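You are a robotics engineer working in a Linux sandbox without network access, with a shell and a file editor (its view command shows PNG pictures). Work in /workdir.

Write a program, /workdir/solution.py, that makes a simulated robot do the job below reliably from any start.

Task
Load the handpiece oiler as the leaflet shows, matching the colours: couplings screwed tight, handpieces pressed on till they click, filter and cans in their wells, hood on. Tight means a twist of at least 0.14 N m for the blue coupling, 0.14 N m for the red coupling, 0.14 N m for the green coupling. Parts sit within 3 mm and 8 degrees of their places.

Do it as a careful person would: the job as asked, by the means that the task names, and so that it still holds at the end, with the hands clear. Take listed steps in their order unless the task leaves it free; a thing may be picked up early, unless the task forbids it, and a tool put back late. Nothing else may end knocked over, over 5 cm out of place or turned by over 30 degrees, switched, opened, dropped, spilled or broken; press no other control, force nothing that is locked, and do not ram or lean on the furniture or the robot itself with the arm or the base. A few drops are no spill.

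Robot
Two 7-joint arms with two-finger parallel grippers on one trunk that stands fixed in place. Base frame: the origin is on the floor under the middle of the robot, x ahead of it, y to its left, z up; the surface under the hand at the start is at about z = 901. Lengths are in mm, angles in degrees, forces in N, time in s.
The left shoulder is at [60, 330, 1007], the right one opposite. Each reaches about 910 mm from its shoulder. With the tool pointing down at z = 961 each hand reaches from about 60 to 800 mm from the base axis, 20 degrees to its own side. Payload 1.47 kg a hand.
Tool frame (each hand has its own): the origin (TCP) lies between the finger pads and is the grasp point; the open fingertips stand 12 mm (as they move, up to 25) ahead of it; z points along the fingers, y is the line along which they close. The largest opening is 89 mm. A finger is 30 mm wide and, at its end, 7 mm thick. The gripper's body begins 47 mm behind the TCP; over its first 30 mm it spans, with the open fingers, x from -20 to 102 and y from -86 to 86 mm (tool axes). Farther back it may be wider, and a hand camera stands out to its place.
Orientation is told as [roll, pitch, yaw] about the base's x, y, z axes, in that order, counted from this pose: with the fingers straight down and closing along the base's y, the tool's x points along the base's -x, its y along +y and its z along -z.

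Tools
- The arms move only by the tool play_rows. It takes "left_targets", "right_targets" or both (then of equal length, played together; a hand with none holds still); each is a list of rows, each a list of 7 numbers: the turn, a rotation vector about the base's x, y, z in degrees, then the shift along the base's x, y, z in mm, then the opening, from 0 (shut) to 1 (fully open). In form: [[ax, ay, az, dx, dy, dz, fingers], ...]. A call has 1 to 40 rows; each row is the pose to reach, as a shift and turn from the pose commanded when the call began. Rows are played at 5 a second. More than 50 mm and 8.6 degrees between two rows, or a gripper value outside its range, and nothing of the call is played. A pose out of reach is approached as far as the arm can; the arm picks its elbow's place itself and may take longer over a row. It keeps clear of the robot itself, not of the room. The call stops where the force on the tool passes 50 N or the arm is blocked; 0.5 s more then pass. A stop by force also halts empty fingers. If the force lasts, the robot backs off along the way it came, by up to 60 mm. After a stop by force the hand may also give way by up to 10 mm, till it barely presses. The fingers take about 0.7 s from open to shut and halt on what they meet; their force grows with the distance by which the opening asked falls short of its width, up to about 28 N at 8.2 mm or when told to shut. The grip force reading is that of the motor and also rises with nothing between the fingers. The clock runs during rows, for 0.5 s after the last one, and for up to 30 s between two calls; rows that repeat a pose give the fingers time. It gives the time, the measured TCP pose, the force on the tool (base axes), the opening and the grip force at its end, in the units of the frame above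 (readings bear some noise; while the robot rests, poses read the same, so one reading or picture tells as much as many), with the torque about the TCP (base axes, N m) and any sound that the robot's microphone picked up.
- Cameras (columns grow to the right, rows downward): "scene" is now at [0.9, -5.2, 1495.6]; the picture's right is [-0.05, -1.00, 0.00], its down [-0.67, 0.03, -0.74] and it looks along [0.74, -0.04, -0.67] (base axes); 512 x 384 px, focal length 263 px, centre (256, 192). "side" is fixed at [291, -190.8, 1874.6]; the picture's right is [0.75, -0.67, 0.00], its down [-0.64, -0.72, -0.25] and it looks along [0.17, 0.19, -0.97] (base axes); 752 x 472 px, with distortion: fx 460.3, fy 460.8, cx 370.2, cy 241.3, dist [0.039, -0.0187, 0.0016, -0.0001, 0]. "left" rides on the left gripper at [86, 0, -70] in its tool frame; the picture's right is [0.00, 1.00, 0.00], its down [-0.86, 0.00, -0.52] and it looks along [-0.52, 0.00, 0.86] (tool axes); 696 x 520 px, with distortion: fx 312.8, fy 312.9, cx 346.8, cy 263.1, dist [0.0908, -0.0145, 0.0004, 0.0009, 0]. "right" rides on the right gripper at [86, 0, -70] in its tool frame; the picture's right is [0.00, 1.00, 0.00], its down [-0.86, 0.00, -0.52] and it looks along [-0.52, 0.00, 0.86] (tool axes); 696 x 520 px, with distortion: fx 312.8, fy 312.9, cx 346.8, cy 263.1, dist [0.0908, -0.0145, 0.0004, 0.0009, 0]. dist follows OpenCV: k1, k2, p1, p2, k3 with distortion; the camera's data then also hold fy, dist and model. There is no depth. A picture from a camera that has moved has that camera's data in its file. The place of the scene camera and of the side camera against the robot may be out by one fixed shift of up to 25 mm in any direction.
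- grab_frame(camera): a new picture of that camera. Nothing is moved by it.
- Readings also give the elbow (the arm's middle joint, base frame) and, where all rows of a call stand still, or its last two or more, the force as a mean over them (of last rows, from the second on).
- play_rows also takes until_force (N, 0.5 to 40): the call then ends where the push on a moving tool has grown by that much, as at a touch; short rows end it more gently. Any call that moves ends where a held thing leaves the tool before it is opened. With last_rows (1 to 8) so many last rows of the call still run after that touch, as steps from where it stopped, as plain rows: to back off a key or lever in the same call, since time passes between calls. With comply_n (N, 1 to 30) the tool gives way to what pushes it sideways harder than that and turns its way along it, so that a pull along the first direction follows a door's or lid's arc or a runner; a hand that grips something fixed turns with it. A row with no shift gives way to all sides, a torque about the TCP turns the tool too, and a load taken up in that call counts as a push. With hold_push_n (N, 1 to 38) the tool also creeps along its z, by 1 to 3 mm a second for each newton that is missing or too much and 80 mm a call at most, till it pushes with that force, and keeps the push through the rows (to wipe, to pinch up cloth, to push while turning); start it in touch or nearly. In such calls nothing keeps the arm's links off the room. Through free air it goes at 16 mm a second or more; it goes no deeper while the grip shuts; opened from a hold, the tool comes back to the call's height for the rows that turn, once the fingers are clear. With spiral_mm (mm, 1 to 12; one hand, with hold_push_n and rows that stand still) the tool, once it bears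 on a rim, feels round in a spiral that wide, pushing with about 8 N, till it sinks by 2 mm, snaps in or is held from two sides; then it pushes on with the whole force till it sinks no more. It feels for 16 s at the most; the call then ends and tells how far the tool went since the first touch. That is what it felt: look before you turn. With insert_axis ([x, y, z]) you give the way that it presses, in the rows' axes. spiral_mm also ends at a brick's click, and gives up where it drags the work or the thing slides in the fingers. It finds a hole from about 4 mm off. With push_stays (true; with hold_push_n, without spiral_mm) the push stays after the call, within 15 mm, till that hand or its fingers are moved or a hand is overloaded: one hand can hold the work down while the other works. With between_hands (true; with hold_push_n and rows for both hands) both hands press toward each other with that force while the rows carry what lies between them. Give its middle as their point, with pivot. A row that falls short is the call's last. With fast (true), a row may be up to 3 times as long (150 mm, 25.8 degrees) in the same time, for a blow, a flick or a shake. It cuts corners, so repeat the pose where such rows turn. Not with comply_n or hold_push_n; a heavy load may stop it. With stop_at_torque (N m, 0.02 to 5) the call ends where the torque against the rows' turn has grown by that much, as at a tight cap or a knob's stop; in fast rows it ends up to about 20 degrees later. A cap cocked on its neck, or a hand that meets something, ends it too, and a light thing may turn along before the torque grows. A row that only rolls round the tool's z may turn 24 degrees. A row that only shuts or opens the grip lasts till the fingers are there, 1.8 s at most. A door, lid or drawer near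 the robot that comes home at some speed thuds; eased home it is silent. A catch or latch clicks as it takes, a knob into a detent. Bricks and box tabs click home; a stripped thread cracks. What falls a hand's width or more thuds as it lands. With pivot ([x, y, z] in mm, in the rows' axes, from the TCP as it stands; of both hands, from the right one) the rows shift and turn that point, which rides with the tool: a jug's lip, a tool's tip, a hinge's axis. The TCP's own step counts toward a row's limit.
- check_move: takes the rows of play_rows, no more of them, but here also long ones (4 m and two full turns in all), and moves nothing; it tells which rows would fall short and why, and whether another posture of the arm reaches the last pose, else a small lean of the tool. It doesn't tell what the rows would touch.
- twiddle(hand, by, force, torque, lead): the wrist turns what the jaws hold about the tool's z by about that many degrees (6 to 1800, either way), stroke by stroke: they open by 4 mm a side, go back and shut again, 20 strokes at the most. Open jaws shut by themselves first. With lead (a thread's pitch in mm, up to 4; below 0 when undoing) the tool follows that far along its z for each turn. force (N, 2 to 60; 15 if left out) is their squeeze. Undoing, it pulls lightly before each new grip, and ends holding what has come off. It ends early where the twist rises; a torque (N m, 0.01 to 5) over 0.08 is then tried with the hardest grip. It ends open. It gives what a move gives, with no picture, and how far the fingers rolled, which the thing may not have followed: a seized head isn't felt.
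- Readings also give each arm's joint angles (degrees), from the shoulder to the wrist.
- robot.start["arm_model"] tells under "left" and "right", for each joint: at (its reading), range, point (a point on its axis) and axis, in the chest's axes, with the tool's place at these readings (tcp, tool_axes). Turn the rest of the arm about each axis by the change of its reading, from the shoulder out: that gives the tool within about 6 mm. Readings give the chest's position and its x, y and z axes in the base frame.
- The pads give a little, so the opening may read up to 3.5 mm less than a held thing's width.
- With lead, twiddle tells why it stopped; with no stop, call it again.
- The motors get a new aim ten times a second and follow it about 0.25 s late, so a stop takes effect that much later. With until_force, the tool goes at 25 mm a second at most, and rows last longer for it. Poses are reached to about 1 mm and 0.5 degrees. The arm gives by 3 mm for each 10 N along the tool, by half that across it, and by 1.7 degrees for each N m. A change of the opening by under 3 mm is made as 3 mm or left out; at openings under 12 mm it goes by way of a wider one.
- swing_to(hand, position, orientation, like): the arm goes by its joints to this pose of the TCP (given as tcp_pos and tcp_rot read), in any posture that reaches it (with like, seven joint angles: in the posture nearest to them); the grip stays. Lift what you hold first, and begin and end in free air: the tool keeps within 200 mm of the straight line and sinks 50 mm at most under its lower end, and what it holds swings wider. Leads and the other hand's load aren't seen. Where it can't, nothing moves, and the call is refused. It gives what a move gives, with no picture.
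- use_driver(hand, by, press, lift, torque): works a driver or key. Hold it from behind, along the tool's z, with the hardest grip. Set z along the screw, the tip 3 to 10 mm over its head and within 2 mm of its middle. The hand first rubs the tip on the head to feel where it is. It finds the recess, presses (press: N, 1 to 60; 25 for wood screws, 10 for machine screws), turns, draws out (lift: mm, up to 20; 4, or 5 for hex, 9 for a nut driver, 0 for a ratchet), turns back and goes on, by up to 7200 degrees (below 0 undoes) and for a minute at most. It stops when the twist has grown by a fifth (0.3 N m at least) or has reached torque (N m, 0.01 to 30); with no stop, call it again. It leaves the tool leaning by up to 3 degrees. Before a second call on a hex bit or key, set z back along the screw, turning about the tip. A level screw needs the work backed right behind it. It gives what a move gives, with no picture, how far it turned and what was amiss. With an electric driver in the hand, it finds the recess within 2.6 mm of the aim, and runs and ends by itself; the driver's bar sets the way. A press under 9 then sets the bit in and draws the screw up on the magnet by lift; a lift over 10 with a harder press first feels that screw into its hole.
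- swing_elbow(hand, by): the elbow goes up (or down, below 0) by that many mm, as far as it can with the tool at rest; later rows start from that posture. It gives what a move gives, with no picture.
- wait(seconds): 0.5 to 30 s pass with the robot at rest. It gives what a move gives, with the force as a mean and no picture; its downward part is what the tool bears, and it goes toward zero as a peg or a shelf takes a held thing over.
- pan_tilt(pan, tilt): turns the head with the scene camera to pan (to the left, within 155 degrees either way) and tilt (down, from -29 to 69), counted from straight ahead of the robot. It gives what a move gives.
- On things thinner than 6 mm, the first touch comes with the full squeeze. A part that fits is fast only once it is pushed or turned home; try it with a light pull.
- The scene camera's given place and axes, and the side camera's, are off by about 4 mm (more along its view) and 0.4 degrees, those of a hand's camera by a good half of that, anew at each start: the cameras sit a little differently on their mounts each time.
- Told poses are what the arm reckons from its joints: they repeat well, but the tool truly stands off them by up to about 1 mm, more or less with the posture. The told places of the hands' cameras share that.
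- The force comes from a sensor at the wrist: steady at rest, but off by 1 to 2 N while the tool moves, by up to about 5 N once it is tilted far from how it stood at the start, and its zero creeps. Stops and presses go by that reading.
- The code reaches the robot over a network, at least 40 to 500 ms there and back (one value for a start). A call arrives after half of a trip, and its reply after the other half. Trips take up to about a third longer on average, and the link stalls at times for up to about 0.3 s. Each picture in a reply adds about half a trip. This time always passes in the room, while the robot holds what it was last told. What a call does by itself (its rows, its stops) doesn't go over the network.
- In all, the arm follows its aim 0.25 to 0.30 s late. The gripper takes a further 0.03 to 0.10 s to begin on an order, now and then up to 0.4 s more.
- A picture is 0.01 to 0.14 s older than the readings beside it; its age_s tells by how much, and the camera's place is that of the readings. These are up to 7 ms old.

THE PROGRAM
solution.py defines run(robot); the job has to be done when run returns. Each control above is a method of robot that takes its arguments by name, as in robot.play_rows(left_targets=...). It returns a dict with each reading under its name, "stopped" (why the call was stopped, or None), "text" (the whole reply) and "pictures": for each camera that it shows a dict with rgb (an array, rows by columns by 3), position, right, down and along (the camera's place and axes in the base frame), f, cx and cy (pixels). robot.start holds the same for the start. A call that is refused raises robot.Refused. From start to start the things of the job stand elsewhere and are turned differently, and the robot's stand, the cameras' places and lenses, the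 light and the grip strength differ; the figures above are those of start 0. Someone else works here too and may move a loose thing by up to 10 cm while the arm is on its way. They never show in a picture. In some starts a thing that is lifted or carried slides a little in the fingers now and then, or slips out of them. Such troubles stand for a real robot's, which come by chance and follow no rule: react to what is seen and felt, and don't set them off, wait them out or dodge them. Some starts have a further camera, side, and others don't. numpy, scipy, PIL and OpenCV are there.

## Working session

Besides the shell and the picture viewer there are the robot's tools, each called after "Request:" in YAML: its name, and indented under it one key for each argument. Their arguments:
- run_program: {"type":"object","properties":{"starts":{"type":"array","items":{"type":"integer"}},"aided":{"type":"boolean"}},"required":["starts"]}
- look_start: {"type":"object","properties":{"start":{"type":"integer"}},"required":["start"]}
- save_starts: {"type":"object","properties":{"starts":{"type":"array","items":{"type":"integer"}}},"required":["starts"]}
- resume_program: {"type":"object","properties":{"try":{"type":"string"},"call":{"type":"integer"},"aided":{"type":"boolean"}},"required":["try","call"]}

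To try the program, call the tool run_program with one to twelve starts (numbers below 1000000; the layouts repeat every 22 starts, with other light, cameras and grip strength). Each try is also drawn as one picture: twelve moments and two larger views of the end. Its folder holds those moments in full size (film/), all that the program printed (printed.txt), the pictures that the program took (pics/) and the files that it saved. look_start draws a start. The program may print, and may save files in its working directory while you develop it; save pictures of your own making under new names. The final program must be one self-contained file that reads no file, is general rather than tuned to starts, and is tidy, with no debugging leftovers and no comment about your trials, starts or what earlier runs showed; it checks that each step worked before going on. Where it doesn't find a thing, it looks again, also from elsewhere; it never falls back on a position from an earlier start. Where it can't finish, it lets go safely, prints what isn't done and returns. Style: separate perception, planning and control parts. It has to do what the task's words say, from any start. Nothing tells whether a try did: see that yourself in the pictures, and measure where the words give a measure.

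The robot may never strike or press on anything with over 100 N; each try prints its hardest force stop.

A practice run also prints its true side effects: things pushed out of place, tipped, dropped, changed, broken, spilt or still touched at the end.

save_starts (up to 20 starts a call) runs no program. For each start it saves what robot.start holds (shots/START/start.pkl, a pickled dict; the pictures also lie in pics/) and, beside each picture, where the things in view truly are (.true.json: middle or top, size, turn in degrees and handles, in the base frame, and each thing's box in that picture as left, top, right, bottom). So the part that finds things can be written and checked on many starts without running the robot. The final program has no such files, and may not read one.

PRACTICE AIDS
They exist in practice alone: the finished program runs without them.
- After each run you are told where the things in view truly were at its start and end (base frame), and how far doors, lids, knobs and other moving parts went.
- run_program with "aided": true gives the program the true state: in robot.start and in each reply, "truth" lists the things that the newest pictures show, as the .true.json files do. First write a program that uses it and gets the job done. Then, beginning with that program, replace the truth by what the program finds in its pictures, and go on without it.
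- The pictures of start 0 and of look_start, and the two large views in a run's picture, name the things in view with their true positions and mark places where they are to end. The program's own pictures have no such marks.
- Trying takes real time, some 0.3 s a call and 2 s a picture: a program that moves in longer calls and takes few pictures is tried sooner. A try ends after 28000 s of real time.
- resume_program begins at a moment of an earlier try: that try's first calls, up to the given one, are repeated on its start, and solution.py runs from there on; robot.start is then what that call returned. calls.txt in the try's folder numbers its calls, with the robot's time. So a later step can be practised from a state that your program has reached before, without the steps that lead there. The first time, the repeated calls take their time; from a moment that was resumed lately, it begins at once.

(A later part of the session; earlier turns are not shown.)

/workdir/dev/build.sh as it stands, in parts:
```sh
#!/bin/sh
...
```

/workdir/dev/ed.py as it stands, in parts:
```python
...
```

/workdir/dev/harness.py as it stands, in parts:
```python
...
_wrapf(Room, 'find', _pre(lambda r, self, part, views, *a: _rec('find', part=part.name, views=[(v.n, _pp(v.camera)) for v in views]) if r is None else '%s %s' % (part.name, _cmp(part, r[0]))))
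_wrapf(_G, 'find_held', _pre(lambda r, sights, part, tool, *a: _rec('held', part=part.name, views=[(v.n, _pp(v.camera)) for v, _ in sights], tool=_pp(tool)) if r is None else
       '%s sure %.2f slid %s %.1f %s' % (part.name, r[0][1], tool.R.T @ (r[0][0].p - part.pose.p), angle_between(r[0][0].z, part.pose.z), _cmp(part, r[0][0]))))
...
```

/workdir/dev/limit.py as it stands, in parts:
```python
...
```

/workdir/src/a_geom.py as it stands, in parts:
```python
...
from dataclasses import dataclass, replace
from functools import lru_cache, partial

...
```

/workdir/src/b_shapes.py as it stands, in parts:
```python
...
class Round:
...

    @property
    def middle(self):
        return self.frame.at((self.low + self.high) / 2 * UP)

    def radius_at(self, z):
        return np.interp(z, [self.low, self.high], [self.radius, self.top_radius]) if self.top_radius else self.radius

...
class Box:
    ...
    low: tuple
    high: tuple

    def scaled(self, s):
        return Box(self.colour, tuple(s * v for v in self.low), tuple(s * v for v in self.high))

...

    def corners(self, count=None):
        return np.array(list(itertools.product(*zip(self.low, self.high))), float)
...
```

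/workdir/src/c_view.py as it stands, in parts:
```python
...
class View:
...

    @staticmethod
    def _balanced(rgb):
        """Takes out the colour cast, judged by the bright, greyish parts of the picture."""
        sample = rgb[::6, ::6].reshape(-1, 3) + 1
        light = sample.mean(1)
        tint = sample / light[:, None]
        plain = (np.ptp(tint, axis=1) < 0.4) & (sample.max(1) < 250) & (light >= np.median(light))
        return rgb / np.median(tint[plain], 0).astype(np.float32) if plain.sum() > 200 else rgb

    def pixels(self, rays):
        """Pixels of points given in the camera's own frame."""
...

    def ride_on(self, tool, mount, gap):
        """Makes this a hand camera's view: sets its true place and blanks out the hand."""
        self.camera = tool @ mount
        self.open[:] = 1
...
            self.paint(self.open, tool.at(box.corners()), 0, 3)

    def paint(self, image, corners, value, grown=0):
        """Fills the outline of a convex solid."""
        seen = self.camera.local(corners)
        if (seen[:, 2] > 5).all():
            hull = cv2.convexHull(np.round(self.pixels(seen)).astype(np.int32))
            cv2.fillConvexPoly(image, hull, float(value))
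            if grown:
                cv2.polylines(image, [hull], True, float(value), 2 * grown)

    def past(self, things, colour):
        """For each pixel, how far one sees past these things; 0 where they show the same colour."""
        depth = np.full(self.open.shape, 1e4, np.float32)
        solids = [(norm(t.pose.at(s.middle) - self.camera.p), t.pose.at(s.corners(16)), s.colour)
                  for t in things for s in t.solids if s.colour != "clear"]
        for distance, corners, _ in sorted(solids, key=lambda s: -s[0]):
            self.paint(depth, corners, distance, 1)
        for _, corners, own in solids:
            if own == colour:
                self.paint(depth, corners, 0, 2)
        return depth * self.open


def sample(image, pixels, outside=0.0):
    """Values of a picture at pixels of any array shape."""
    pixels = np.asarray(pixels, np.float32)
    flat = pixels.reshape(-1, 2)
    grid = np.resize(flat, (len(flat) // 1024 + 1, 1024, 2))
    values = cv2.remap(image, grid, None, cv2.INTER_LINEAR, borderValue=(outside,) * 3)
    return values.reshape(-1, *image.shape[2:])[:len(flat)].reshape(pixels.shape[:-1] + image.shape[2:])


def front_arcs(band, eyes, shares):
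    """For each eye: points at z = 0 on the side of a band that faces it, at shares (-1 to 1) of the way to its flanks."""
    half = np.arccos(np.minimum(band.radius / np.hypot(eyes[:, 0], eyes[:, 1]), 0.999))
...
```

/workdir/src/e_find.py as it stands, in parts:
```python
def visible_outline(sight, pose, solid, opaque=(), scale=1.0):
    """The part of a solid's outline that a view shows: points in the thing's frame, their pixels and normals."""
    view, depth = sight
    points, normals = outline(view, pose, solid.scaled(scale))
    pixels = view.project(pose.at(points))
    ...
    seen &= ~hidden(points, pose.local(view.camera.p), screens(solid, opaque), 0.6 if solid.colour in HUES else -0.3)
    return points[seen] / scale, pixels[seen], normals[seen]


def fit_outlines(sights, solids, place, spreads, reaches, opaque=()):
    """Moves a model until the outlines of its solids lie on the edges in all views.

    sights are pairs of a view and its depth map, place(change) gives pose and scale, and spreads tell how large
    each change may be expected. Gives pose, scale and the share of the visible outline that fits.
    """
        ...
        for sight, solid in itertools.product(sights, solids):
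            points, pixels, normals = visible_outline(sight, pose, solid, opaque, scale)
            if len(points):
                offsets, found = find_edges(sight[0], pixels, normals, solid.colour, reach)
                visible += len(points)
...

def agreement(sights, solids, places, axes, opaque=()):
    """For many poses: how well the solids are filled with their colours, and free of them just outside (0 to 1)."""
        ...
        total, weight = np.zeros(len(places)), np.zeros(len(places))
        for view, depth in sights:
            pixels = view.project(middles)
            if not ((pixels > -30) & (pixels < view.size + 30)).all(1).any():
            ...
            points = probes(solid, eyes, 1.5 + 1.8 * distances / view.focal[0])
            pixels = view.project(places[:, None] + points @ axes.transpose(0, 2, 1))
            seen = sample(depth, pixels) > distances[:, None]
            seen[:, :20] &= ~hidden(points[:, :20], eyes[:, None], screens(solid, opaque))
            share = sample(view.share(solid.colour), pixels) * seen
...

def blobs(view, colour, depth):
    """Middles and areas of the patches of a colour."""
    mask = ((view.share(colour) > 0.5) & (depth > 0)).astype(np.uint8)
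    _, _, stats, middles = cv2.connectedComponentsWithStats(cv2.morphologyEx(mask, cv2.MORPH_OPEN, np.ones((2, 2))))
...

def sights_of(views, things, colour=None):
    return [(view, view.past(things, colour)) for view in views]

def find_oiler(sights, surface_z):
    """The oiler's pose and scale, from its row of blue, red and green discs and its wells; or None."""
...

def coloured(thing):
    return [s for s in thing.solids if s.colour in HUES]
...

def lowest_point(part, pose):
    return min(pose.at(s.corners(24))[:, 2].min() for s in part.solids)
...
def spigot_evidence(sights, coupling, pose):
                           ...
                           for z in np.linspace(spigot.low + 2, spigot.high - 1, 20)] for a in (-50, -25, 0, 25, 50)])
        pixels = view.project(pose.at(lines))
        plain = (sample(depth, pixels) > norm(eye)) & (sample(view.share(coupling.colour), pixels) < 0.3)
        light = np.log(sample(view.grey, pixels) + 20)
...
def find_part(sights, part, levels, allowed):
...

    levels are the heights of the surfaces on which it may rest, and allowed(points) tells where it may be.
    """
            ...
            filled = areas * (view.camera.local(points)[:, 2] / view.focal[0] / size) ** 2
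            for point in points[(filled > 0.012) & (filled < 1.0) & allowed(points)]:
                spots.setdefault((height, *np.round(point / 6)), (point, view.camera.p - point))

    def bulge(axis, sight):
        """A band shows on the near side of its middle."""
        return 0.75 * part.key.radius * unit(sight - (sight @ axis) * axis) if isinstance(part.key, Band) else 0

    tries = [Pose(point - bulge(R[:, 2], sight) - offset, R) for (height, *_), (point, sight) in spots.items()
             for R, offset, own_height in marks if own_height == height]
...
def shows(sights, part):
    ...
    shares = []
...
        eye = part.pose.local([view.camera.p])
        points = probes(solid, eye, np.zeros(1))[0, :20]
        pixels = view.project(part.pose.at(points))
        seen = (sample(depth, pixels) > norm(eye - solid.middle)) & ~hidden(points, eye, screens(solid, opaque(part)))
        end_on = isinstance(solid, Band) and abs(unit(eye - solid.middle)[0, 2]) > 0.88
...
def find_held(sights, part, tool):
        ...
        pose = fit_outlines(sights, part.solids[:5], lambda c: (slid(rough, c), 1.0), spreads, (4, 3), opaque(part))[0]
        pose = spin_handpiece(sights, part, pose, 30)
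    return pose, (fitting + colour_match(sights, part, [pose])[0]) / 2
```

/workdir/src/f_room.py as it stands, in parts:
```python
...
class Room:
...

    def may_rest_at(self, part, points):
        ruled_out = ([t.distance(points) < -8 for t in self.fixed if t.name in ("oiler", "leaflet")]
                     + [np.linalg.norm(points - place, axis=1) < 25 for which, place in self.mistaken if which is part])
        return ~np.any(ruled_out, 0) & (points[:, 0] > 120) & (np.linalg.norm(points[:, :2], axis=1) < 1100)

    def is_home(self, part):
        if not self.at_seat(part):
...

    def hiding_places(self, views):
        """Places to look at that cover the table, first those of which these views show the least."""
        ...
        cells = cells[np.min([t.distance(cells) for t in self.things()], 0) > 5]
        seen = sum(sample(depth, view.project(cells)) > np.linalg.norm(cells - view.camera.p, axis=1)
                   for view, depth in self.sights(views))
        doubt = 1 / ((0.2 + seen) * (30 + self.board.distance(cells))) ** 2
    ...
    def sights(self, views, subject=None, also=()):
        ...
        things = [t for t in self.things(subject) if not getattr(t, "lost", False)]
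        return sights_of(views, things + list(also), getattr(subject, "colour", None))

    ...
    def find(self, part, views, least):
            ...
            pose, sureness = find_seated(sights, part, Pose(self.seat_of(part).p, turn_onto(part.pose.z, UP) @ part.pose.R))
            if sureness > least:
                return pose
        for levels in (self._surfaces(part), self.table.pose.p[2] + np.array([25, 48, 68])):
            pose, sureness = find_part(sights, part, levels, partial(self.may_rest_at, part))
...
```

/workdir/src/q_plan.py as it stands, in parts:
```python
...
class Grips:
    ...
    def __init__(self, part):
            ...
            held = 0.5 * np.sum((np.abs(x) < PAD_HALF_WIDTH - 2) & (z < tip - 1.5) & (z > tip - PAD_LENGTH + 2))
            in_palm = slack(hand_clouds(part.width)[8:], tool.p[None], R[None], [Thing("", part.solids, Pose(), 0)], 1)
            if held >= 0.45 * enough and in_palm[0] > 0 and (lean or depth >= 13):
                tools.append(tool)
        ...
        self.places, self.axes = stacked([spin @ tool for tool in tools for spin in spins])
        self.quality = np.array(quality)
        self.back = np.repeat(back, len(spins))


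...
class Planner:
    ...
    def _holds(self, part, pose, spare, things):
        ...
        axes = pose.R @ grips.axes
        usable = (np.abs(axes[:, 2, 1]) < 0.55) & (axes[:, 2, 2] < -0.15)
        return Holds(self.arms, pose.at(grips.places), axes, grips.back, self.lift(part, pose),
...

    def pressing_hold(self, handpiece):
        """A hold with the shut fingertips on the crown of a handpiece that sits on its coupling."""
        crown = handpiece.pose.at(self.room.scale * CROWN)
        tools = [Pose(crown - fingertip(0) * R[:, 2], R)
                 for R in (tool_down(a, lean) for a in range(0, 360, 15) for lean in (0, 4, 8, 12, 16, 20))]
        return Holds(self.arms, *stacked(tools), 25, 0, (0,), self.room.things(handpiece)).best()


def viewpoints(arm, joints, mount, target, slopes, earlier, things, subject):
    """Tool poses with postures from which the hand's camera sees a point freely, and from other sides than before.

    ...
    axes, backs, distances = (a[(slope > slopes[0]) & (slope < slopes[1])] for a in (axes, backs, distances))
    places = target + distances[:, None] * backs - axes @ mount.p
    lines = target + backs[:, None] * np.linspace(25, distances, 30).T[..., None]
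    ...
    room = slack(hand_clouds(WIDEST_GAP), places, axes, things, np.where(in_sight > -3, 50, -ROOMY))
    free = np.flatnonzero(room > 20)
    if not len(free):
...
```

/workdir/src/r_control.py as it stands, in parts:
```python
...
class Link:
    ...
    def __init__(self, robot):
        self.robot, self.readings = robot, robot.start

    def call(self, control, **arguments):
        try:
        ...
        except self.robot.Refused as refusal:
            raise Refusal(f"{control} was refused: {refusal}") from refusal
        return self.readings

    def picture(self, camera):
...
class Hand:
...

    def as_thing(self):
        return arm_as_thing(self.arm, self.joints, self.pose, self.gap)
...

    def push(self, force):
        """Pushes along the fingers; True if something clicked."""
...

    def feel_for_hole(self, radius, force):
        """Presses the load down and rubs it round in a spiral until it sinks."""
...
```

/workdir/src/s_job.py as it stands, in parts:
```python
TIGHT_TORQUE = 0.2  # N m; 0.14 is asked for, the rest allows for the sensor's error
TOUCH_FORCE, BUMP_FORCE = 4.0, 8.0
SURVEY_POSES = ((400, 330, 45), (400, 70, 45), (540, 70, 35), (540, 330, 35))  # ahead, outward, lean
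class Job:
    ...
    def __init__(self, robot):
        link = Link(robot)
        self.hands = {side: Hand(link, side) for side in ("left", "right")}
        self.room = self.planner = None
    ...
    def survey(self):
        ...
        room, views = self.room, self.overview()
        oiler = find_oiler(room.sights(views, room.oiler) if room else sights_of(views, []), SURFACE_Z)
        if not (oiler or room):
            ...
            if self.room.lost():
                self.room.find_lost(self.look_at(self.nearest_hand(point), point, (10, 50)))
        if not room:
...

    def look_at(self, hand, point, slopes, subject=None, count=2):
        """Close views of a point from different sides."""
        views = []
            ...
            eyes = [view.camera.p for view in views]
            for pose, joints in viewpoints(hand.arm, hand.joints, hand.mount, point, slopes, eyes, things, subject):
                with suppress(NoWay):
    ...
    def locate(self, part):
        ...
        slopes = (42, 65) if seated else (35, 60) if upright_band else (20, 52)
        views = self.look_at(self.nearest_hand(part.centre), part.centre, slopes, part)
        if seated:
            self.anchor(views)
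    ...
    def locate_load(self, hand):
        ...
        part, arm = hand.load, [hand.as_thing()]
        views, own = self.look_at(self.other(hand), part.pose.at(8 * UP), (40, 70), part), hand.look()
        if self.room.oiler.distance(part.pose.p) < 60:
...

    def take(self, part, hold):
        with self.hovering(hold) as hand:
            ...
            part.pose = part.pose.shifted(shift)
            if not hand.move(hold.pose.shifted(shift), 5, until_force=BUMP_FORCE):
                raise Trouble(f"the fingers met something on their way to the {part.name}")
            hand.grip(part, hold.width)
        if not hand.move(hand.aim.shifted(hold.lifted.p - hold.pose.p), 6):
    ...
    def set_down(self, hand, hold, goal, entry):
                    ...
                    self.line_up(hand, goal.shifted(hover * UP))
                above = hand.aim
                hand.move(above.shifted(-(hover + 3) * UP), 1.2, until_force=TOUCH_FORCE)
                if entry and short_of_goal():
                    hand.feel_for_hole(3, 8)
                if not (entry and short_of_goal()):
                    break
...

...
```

```bash
cd /workdir && python3 - <<'E'
import sys,re; sys.path[:0]=['/workdir/dev']
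from ed import *
sub('b_shapes.py','''    def radius_at(self, z):''','''    @property
    def bounds(self):
        r = max(self.radius, self.top_radius)
        return (-r, -r, self.low), (r, r, self.high)

    def radius_at(self, z):''')
sub('b_shapes.py','''    high: tuple

''','''    high: tuple
    frame = Pose()

''')
sub('b_shapes.py','''    def corners(self, count=None):''','''    @property
    def bounds(self):
        return self.low, self.high

    def corners(self, count=None):''')
between('c_view.py','    def ride_on(','def sample(','''    def ride_on(self, tool, mount, gap):
        """Makes this a hand camera's view: sets its true place and blanks out the hand."""
        self.camera = tool @ mount
        self.open[:] = 1
        for box in finger_boxes(gap) + [Box("white", (-27, -86, -62), (27, 86, -46))]:
            self.open[self.covered_by(tool.at(box.corners()), 3)] = 0

    def covered_by(self, corners, grown):
        """Rows and columns of the pixels within so many pixels of a convex solid's outline."""
        seen = self.camera.local(corners)
        hull = cv2.convexHull(np.round(self.pixels(seen)).astype(np.int32))
        low, high = (np.clip(edge, 0, self.size) for edge in (hull.min((0, 1)) - grown, hull.max((0, 1)) + grown + 1))
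        mask = np.zeros((high - low)[::-1], np.uint8)
        if mask.size and (seen[:, 2] > 5).all():
            hull = (hull - low).astype(np.int32)
            cv2.polylines(cv2.fillConvexPoly(mask, hull, 1), [hull], True, 1, 2 * grown)
        rows, columns = np.nonzero(mask)
        return rows + low[1], columns + low[0]

    @cached_property
    def pixel_rays(self):
        """The ray through each pixel, in the camera's own frame."""
        columns, rows = np.meshgrid(*((np.arange(60) + 0.5) * n / 60 - 0.5 for n in self.size))
        rays = self.rays(np.dstack([columns, rows])) @ self.camera.R
        return cv2.resize(rays.reshape(60, 60, 3).astype(np.float32), tuple(self.size))


class Sight:
    """A view with how far it sees past some things; where they show a given colour, it counts as blind."""

    def __init__(self, view, things, colour=None):
        self.view, self.depth = view, 1e4 * view.open
        for thing in things:
            for solid in opaque(thing):
                same = solid.colour == colour
                at = view.covered_by(thing.pose.at(solid.corners(16)), 1 + same)
                eye = (thing.pose @ solid.frame).inv() @ view.camera
                rays = eye.R.astype(np.float32) @ view.pixel_rays[at].T + 1e-7
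                low, high = np.float32(solid.bounds - eye.p)[..., None]
                self.depth[at] = 0 if same else np.minimum(self.depth[at], np.minimum(low / rays, high / rays).max(0) + 5)

    def sees(self, points):
        """The pixels of points, and whether each is in sight."""
        pixels = self.view.project(points)
        return pixels, sample(self.depth, np.round(pixels)) > np.linalg.norm(points - self.view.camera.p, axis=-1)


def coloured(thing):
    return [s for s in thing.solids if s.colour in HUES]


def opaque(thing):
    return [s for s in thing.solids if s.colour != "clear"]


''')
sub('a_geom.py','import lru_cache, partial','import cached_property, lru_cache, partial')
between('e_find.py','def coloured(','def lowest_point(','')
between('e_find.py','def sights_of(','def find_oiler(','')
between('e_find.py','    view, depth = sight\n','    return points[seen] / scale','''    points, normals = outline(sight.view, pose, solid.scaled(scale))
    pixels, seen = sight.sees(pose.at(points))
    seen &= ~hidden(points, pose.local(sight.view.camera.p), screens(solid, own), 0.6 if solid.colour in HUES else -0.3)
''')
sub('e_find.py','def visible_outline(sight, pose, solid, opaque=(), scale=1.0):','def visible_outline(sight, pose, solid, own, scale=1.0):')
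sub('e_find.py','reaches, opaque=()):','reaches, own=()):')
sub('e_find.py','''    sights are pairs of a view and its depth map, place(change) gives pose and scale, and spreads tell how large
    each change may be expected. Gives pose, scale and the share of the visible outline that fits.''','''    place(change) gives pose and scale, spreads tell how large each change may be expected, and own are the model's
    solids that may hide one another. Gives pose, scale and the share of the visible outline that fits.''')
sub('e_find.py','visible_outline(sight, pose, solid, opaque, scale)','visible_outline(sight, pose, solid, own, scale)')
sub('e_find.py','sight[0]','sight.view',0)
sub('e_find.py','places, axes, opaque=()):','places, axes, own=()):')
sub('e_find.py','''        for view, depth in sights:
            pixels = view.project(middles)''','''        for sight in sights:
            view = sight.view
            pixels = view.project(middles)''')
sub('e_find.py','''            pixels = view.project(places[:, None] + points @ axes.transpose(0, 2, 1))
            seen = sample(depth, pixels) > distances[:, None]
''','''            pixels, seen = sight.sees(places[:, None] + points @ axes.transpose(0, 2, 1))
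''')
sub('e_find.py','eyes[:, None], screens(solid, opaque))','eyes[:, None], screens(solid, own))')
sub('e_find.py','def blobs(view, colour, depth):','def blobs(sight, colour):')
sub('e_find.py','((view.share(colour) > 0.5) & (depth > 0))','((sight.view.share(colour) > 0.5) & (sight.depth > 0))')
sub('e_find.py','''    for view, depth in sights:
        spots = {mark: blobs(view, mark.colour, depth)''','''    for sight in sights:
        view = sight.view
        spots = {mark: blobs(sight, mark.colour)''')
sub('e_find.py','''    for view, depth in sights:
        eye = pose.local(view.camera.p)''','''    for sight in sights:
        view = sight.view
        eye = pose.local(view.camera.p)''')
sub('e_find.py','''        pixels = view.project(pose.at(lines))
        plain = (sample(depth, pixels) > norm(eye)) &''','''        pixels, seen = sight.sees(pose.at(lines))
        plain = seen &''')
sub('e_find.py','''    for view, depth in sights:
        middles, areas = blobs(view, part.colour, depth)''','''    for sight in sights:
        view = sight.view
        middles, areas = blobs(sight, part.colour)''')
sub('e_find.py','''    def bulge(axis, sight):''','''    def bulge(axis, to_eye):''')
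sub('e_find.py','unit(sight - (sight @ axis) * axis)','unit(to_eye - (to_eye @ axis) * axis)')
sub('e_find.py','bulge(R[:, 2], sight) - offset, R) for (height, *_), (point, sight)','bulge(R[:, 2], to_eye) - offset, R) for (height, *_), (point, to_eye)')
sub('e_find.py','''    for (view, depth), solid in itertools.product(sights, part.marks):
''','''    for sight, solid in itertools.product(sights, part.marks):
        view = sight.view
''')
sub('e_find.py','''        pixels = view.project(part.pose.at(points))
        seen = (sample(depth, pixels) > norm(eye - solid.middle)) & ~hidden''','''        pixels, seen = sight.sees(part.pose.at(points))
        seen &= ~hidden''')
sub('e_find.py','''        pose = spin_handpiece(sights, part, pose, 30)
''','')
sub('f_room.py','''sum(sample(depth, view.project(cells)) > np.linalg.norm(cells - view.camera.p, axis=1)
                   for view, depth in self.sights(views))''','sum(sight.sees(cells)[1] for sight in self.sights(views))')
sub('f_room.py','sights_of(views, things + list(also), getattr(subject, "colour", None))','[Sight(view, things + list(also), getattr(subject, "colour", None)) for view in views]')
sub('s_job.py','sights_of(views, [])','[Sight(view, []) for view in views]')
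sub('/workdir/dev/harness.py','sight[0]','sight.view')
sub('/workdir/dev/harness.py','[(v.n, _pp(v.camera)) for v, _ in sights]','[(s.view.n, _pp(s.view.camera)) for s in sights]')

# viewpoints keep the whole subject in the picture
sub('q_plan.py','def viewpoints(arm, joints, mount, target, slopes, earlier, things, subject):','def viewpoints(arm, joints, mount, targets, slopes, earlier, things, subject):')
sub('q_plan.py','sees a point freely','sees some points freely')
between('q_plan.py','    places = target + distances','    free = np.flatnonzero(room > 20)','''    target = np.mean(targets, 0)
    eyes = target + distances[:, None] * backs
    places = eyes - axes @ mount.p
    to_eyes = eyes[:, None] - targets
    x, y, z = np.moveaxis(-to_eyes @ axes @ mount.R, -1, 0)
    framed = ((np.abs(y / z + 0.05) < 0.6) & (np.abs(x / z) < np.where(y / z > 0.05, 0.25, 0.9))).all(1)
    lines = targets + to_eyes * np.linspace(25 / distances, 1, 30)[..., None, None]
    in_sight = np.min([t.distance(lines).min((0, 2)) for t in things
                       if t is not subject and t.name not in ("table", "board", "peg")], 0)
    room = slack(hand_clouds(WIDEST_GAP), places, axes, things, np.where(framed & (in_sight > -3), 50, -ROOMY))
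''')
sub('s_job.py','def look_at(self, hand, point, slopes, subject=None, count=2):\n        """Close views of a point','def look_at(self, hand, points, slopes, subject=None, count=2):\n        """Close views of some points')
sub('s_job.py','hand.mount, point, slopes','hand.mount, np.array(points), slopes')
sub('s_job.py','self.nearest_hand(point), point, (10, 50)','self.nearest_hand(point), [point], (10, 50)')
sub('s_job.py','part.pose.at(8 * UP), (40, 70)','[part.pose.at(8 * UP)], (40, 70)')
sub('s_job.py','''        views = self.look_at(self.nearest_hand(part.centre), part.centre, slopes, part)
''','''        hand = self.nearest_hand(part.centre)
        if part.kind == "handpiece":
            head = part.pose.at(part.solids[-1].middle)
            views = (self.look_at(hand, [part.centre, head], slopes, part) + self.look_at(hand, [head], (10, 35), part))
        else:
            views = self.look_at(hand, [part.centre, part.pose.at(part.marks[-1].middle)], slopes, part)
''')
sub('q_plan.py','''            in_palm = slack(hand_clouds(part.width)[8:], tool.p[None], R[None], [Thing("", part.solids, Pose(), 0)], 1)
            if held >= 0.45 * enough and in_palm[0] > 0 and (lean or depth >= 13):''','''            if held >= 0.45 * enough and (lean or depth >= 13):''')
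sub('q_plan.py','''        self.quality = np.array(quality)
''','''        self.quality = np.array(quality)
        self.off_palm = slack(hand_clouds(part.width)[8:], self.places, self.axes, [Thing("", part.solids, Pose(), 0)], 1) > 0
''')
sub('q_plan.py','usable = (np.abs(axes[:, 2, 1]) < 0.55)','usable = grips.off_palm & (np.abs(axes[:, 2, 1]) < 0.55)')

# control
sub('r_control.py','''    def as_thing(self):''','''    @property
    def force(self):
        return self.read("force")

    def as_thing(self):''')
between('r_control.py','    def push(self','    def feel_for_hole(','''    def nudge(self, shift):
        """Shifts the hand from what was last commanded, also against a force."""
        self._play([self.aim.shifted(shift)] * 2)

    def ease_off(self, free_force):
        """Rises until the hand feels little more than it did in free air."""
        for _ in range(4):
            push = (self.force - free_force)[2]
            if push > 2.5:
                self.nudge(0.6 * push * UP)

    def press(self, most):
        """Presses down harder and harder until something clicks, keeping the fingertips from pushing sideways."""
        tips, free_force, clicks = fingertip(0) * UP, self.force, self.link.clicks
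        start = self.pose.at(tips)
        for _ in range(25):
            push, drift = self.force - free_force, self.pose.at(tips) - start
            if self.link.clicks > clicks or push[2] > most or norm(drift) > 7:
                break
            self.nudge(level(push / 8 - drift) - 2.5 * UP)
        self.ease_off(free_force)

''')
sub('r_control.py','''        self.robot, self.readings = robot, robot.start
''','''        self.robot, self.readings = robot, robot.start
        self.clicks = 0
''')
sub('r_control.py','''from refusal
''','''from refusal
        self.clicks += any(sound in str(self.readings.get("heard")) for sound in ("snap", "click"))
''')
sub('s_job.py','''            if not any(hand.push(force) for force in (14, 22, 28, 33, 38)):
                raise Trouble(f"the {handpiece.name} didn't click")
''','''            hand.press(PRESS_FORCE)
''')
sub('s_job.py','TOUCH_FORCE, BUMP_FORCE = 4.0, 8.0','TOUCH_FORCE, BUMP_FORCE, PRESS_FORCE = 4.0, 8.0, 43.0')
sub('s_job.py','''        link = Link(robot)
        self.hands = {side: Hand(link, side)''','''        self.link = Link(robot)
        self.hands = {side: Hand(self.link, side)''')
sub('s_job.py','''    def load(self, part):
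''','''    def load(self, part):
        clicks = self.link.clicks
''')
sub('s_job.py','''                    elif part.kind == "handpiece":
                        self.press_home(part)
''','''                    elif part.kind == "handpiece" and self.link.clicks == clicks:
                        self.press_home(part)
                        if self.link.clicks == clicks:
                            raise Trouble(f"the {part.name} didn't click")
''')
sub('s_job.py','''                    self.locate(part)
                    part.done = self.room.is_home(part)''','''                    self.locate(part)
                    for _ in range(3):
                        if part.kind == "handpiece" and abs(self.room.twist_of(part)) > 4:
                            self.swivel(part)
                            self.locate(part)
                    part.done = self.room.is_home(part)''')
sub('s_job.py','''    def load(self, part):''','''    def swivel(self, handpiece):
        """Turns a handpiece on its coupling so that its head points the right way."""
        twist = self.room.twist_of(handpiece)
        hold = self.planner.swivelling_hold(handpiece, -twist)
        if not hold:
            raise Trouble(f"there is no room to turn the {handpiece.name}")
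        with self.hovering(hold) as hand:
            self.approach(hand, self.corrected(hand, hold.pose), handpiece)
            hand.set_opening(0)
            hand.roll(twist)
            handpiece.pose = handpiece.pose.turned(-twist * UP)

    def load(self, part):''')
sub('s_job.py','''    def take(self, part, hold):''','''    @staticmethod
    def approach(hand, pose, part):
        """Brings the open fingers round a part; they may touch down a little early."""
        free_force = hand.force
        hand.move(pose, 4, until_force=TOUCH_FORCE)
        hand.ease_off(free_force)
        if norm(hand.pose.p - pose.p) > 4.5:
            raise Trouble(f"the fingers met something on their way to the {part.name}")

    def take(self, part, hold):''')
sub('s_job.py','''            if not hand.move(hold.pose.shifted(shift), 5, until_force=BUMP_FORCE):
                raise Trouble(f"the fingers met something on their way to the {part.name}")
''','''            self.approach(hand, hold.pose.shifted(shift), part)
''')
sub('s_job.py','''                above = hand.aim
''','''                above, free_force = hand.aim, hand.force
''')
sub('s_job.py','''                    hand.feel_for_hole(3, 8)
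''','''                    hand.feel_for_hole(3, 8)
                hand.ease_off(free_force)
''')
between('f_room.py','    def is_home(','    def hiding_places(','''    def twist_of(self, part):
        """By how much a part is turned from how it belongs; 0 for a round one."""
        period = {"handpiece": 360, "hood": 180}.get(part.kind)
        return wrap(azimuth(part.pose.x) - azimuth(self.oiler.pose.x), period) if period else 0.0

    def is_home(self, part):
        return self.at_seat(part) and part.pose.p[2] - self.seat_of(part).p[2] < 2.5 and abs(self.twist_of(part)) < 7

''')
sub('q_plan.py','''    def pressing_hold(self''','''    def swivelling_hold(self, handpiece, by):
        """A hold straight over a seated handpiece, from which the hand can turn it by this angle."""
        point = handpiece.pose.p + (handpiece.finger_heights[-1] + fingertip(handpiece.width)) * UP
        first, *others = (Holds(self.arms, *stacked([Pose(point, tool_down(a + b)) for a in range(0, 360, 15)]),
                                handpiece.height, 0, (handpiece.width, handpiece.width + 12), self.room.things(handpiece))
                          for b in np.linspace(0, by, 4))
        for side in self.arms:
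            first.merit[side] += sum(holds.merit[side] for holds in others)
        return first.best()

    def pressing_hold(self''')
sub('q_plan.py','''        tools = [Pose(crown - fingertip(0) * R[:, 2], R)
                 for R in (tool_down(a, lean) for a in range(0, 360, 15) for lean in (0, 4, 8, 12, 16, 20))]
        return Holds(self.arms, *stacked(tools), 25, 0, (0,), self.room.things(handpiece)).best()
''','''        for lean in (0, 5, 10, 15, 20):
            tools = [Pose(crown - fingertip(0) * R[:, 2], R) for R in (tool_down(a, lean) for a in range(0, 360, 15))]
            hold = Holds(self.arms, *stacked(tools), 25, 0, (0,), self.room.things(handpiece)).best()
            if hold:
                return hold
        return None
''')
sub('s_job.py','twist = self.room.twist_of(handpiece)\n','twist = np.clip(self.room.twist_of(handpiece), -60, 60)\n')
E
sh dev/build.sh dev/limit.py; grep -n "depth" src/e_find.py src/f_room.py | head; cat > dev/t_seat.py <<'E'
import sys,time; sys.path[:0]=['/workdir/dev']
from rec import *
for d in [d for a in sys.argv[1:] for d in sorted(glob.glob('/workdir/runs/'+a))]:
    r=Run(d); out=[]
    for e in r.of('find'):
        room=r.room(e); p=room.P[e['part']]
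        if not room.at_seat(p): continue
        v=r.views(e); t=time.time(); S=room.sights(v,p); t=time.time()-t
        pose,s=find_seated(S,p,Pose(room.seat_of(p).p,p.pose.R)); out.append('%s%d %s %.2f %s (%.1f)'%(p.name[0],e['n'],p.kind[:4],s,pose.p-room.seat_of(p).p,e['truth'][p.name]['foot_top_z'][0]-room.seat_of(p).p[2]))
    print(os.path.basename(d),'%.2fs'%t,'; '.join(out))
E
python3 dev/t_seat.py '014*'
```

```text
src/e_find.py:47:def hidden(points, eye, solids, depth=0.0):
src/e_find.py:53:    return np.any([(s.distance(way) < -depth).any(-1) for s in solids], 0)
src/e_find.py:103:    mask = ((sight.view.share(colour) > 0.5) & (sight.depth > 0)).astype(np.uint8)
014_start0 0.04s b144 coup 0.82 [ 0.1 -0.1  0. ] (0.7)
014_start1 0.03s b103 coup 0.63 [-0.7  0.2  0. ] (1.0)
014_start13 0.03s b100 coup 0.74 [ 0. -0.  0.] (-0.6); r171 coup 0.73 [ 0.3 -0.2  0. ] (-0.6); g271 coup 0.65 [-0.1  0.1  0. ] (-0.6); b422 hand 0.61 [ 0.1 -0.1  0.1] (-0.5); r493 hand 0.58 [-0.1  0.   0.2] (-0.5)
014_start4 0.03s b108 coup 0.81 [ 0.1 -0.   0. ] (0.3)
014_start5 0.03s b106 coup 0.72 [-0.  -0.2  0. ] (1.0); r189 coup 0.74 [-0.2 -0.1  0. ] (1.0); g270 coup 0.80 [ 0.2 -0.3  0. ] (1.0); b353 hand 0.03 [ 0. -0.  0.] (1.4)
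014_start7 0.03s b99 coup 0.84 [ 0. -0.  0.] (0.9)
014_start8 0.03s b104 coup 0.85 [ 0. -0.  0.] (0.3); r180 coup 0.88 [0.1 0.  0. ] (0.3); g256 coup 0.82 [-0.  -0.1  0. ] (0.3); b330 hand 0.00 [0. 0. 8.] (0.9)
014_start9 0.03s b105 coup 0.80 [ 0.1 -0.1  0. ] (-0.6); r214 coup 0.65 [ 0.1 -0.   0. ] (-0.6); g331 coup 0.85 [ 0. -0.  0.] (-0.6)
```

```bash
cd /workdir && python3 - <<'E'
import sys,re; sys.path[:0]=['/workdir/dev']
from ed import *
between('c_view.py','class Sight:','def coloured(','''class Sight:
    """A view with how far it sees past some things, and where those show a given colour."""

    def __init__(self, view, things, colour=None):
        self.view, self.depth, self.alike = view, 1e4 * view.open, np.zeros_like(view.open)
        for thing in things:
            for solid in opaque(thing):
                at = view.covered_by(thing.pose.at(solid.corners(16)), 2 if solid.colour == colour else 1)
                eye = (thing.pose @ solid.frame).inv() @ view.camera
                rays = eye.R.astype(np.float32) @ view.pixel_rays[at].T + 1e-7
                low, high = np.float32(solid.bounds - eye.p)[..., None]
                self.depth[at] = np.minimum(self.depth[at], np.minimum(low / rays, high / rays).max(0) + 5)
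                self.alike[at] += solid.colour == colour

    def sees(self, points, solid=None):
        """The pixels of points, and whether each is in sight and, if it is on a solid's outline, stands out there."""
        pixels = self.view.project(points)
        seen = sample(self.depth, np.round(pixels)) > np.linalg.norm(points - self.view.camera.p, axis=-1)
        if solid and not isinstance(solid, Band):
            seen &= sample(self.alike, pixels) == 0
        return pixels, seen


''')
sub('e_find.py','''    pixels, seen = sight.sees(pose.at(points))
''','''    pixels, seen = sight.sees(pose.at(points), solid)
''')
sub('e_find.py','points @ axes.transpose(0, 2, 1))\n','points @ axes.transpose(0, 2, 1), solid)\n')
sub('e_find.py','& (sight.depth > 0))','& (sight.view.open > sight.alike))')
E
sh dev/build.sh dev/limit.py;python3 dev/t_seat.py '014_start13' '014_start5' 014_start8 '012*'; time python3 dev/t_perc.py '013*'
```

```text
014_start13 0.03s b100 coup 0.76 [-0. -0.  0.] (-0.6); r171 coup 0.71 [ 0.3 -0.2  0. ] (-0.6); g271 coup 0.64 [-0.1  0.1  0. ] (-0.6); b422 hand 0.72 [ 0.  -0.1  0.1] (-0.5); r493 hand 0.73 [0.  0.1 0.1] (-0.5)
014_start5 0.03s b106 coup 0.71 [-0.  -0.2  0. ] (1.0); r189 coup 0.73 [-0.2 -0.1  0. ] (1.0); g270 coup 0.79 [ 0.1 -0.3  0. ] (1.0); b353 hand 0.70 [0.1 0.  0.1] (1.4)
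014_start8 0.03s b104 coup 0.84 [ 0. -0.  0.] (0.3); r180 coup 0.88 [0.1 0.  0. ] (0.3); g256 coup 0.82 [-0. -0.  0.] (0.3); b330 hand 0.65 [0.2 0.1 0.2] (0.9)
012_start0 0.03s 
012_start13 0.03s m82 filt 0.46 [-0.3  0.1  0. ] (-0.2); c132 can 0.63 [-0.1  0.   0.8] (-0.2)
012_start14 0.04s m83 filt 0.39 [0.2 0.4 0. ] (2.1); c132 can 0.53 [-0.2  0.8  0.8] (2.1)
012_start2 0.04s 
012_start3 0.03s m100 filt 0.61 [-0.6  0.4  0. ] (0.8); c168 can 0.69 [-1.3 -1.   0.6] (0.8)
012_start5 0.03s m71 filt 0.59 [-0.4  0.7  0. ] (0.5); c144 can 0.53 [-0.2  0.3  0.6] (0.5)
013_start11 C33 blue coupling [ 1.9  2.2 -1.4] t0 y0 s0.91; C93 oil can [ 0.2  1.5 -2.3] t0 y0 s0.78
013_start17 C45 green coupling [ 1.4 -1.7 -2.1] t0 y0 s0.71; C59 red handpiece [ -8.    1.3 -12.6] t0 y-9 s0.47; recheck red handpiece @80; C80 cleaner can [ 0.8  1.3 -2.3] t0 y0 s0.78
013_start19 S green handpiece [ 2.   0.9 -0.5] t0 y13 s0.73; C68 green handpiece [ 0.3  0.7 -0.5] t0 y-7 s0.88; C95 splash hood [-0.5  0.4 -5.2] t0 y-1 s0.74
013_start2 S mist filter [-11.1  10.7  11.2] t90 y0 s0.45; C49 green coupling [-0.6 -1.   3. ] t0 y0 s0.92
013_start21 C33 blue coupling [ 0.9 -2.5 -1.3] t0 y0 s0.91
013_start23 
013_start3 S red handpiece [ 0.8  0.6 -0.7] t0 y-8 s0.76
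013_start32 C33 blue coupling [ 2.1 -0.5 -1.6] t0 y0 s0.82; C86 cleaner can [-0.9  1.3 -2. ] t0 y0 s0.73
013_start4 S red handpiece [0.7 0.4 0.1] t0 y7 s0.70; S green handpiece [-1.8  4.3  2.7] t0 y6 s0.65; C57 red handpiece [0.3 0.4 0.1] t0 y5 s0.64
013_start6 C70 green handpiece [-0.1  0.  -0.7] t0 y6 s0.73
013_start7 
013_start9 C76 green handpiece [0.  0.3 2.1] t0 y9 s0.81
S coupling 36 lost 0 sure [80. 91.] xy [1.  2.2] z [-1.6 -1.   0. ] yaw [0. 0.]
S handpiece 36 lost 0 sure [65. 74.] xy [1.1 2. ] z [-0.9 -0.5  1.1] yaw [2.5 7. ]
S filter 12 lost 0 sure [63. 83.] xy [1.1 2.2] z [-1.4 -0.8  0.6] yaw [0. 0.]
S can 24 lost 0 sure [64. 73.] xy [1.  1.7] z [-2.2 -1.3  0.2] yaw [0. 0.]
S hood 12 lost 0 sure [66. 84.] xy [0.9 1.5] z [-1.8 -1.2 -0.4] yaw [0.3 1.2]
C coupling 36 lost 0 sure [80. 91.] xy [0.9 2.2] z [-1.6 -1.   0.5] yaw [0. 0.]
C handpiece 10 lost 0 sure [55. 77.] xy [0.7 2. ] z [-2.1 -0.4  0.3] yaw [4.5 9. ]
C filter 12 lost 0 sure [68. 84.] xy [0.7 1.3] z [-1.4 -0.8  0.3] yaw [0. 0.]
C can 24 lost 0 sure [68. 75.] xy [1.  1.5] z [-2.  -1.2  0.5] yaw [0. 0.]
C hood 12 lost 0 sure [74. 84.] xy [0.6 1.6] z [-1.9 -1.2 -0.3] yaw [0.6 0.6]
real	1m40.365s
user	3m7.857s
sys	0m1.308s
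```

```bash
cd /workdir && python3 - <<'E'
import sys,re; sys.path[:0]=['/workdir/dev']
from ed import *
sub('e_find.py','& allowed(points)]','& allowed(points, z)]')
sub('e_find.py','allowed(points) tells where it may be','allowed(points, level) tells where it may be')
between('f_room.py','    def may_rest_at(','        return ~np.any','''    def may_rest_at(self, part, points, surface_z):
        ruled_out = ([t.distance(points) < -8 for t in self.fixed if t.name in ("oiler", "leaflet")]
                     + [self.board.distance(points * [1, 1, 0] + (surface_z + 4) * UP) < -3]
                     + [np.linalg.norm(points - place, axis=1) < 25 for which, place in self.mistaken if which is part])
''')
sub('f_room.py','''            if sureness > least:
                return pose
''','''            if sureness > 0.7 * least:
                return pose
''')
E
sh dev/build.sh dev/limit.py
```

```text
(no output)
```

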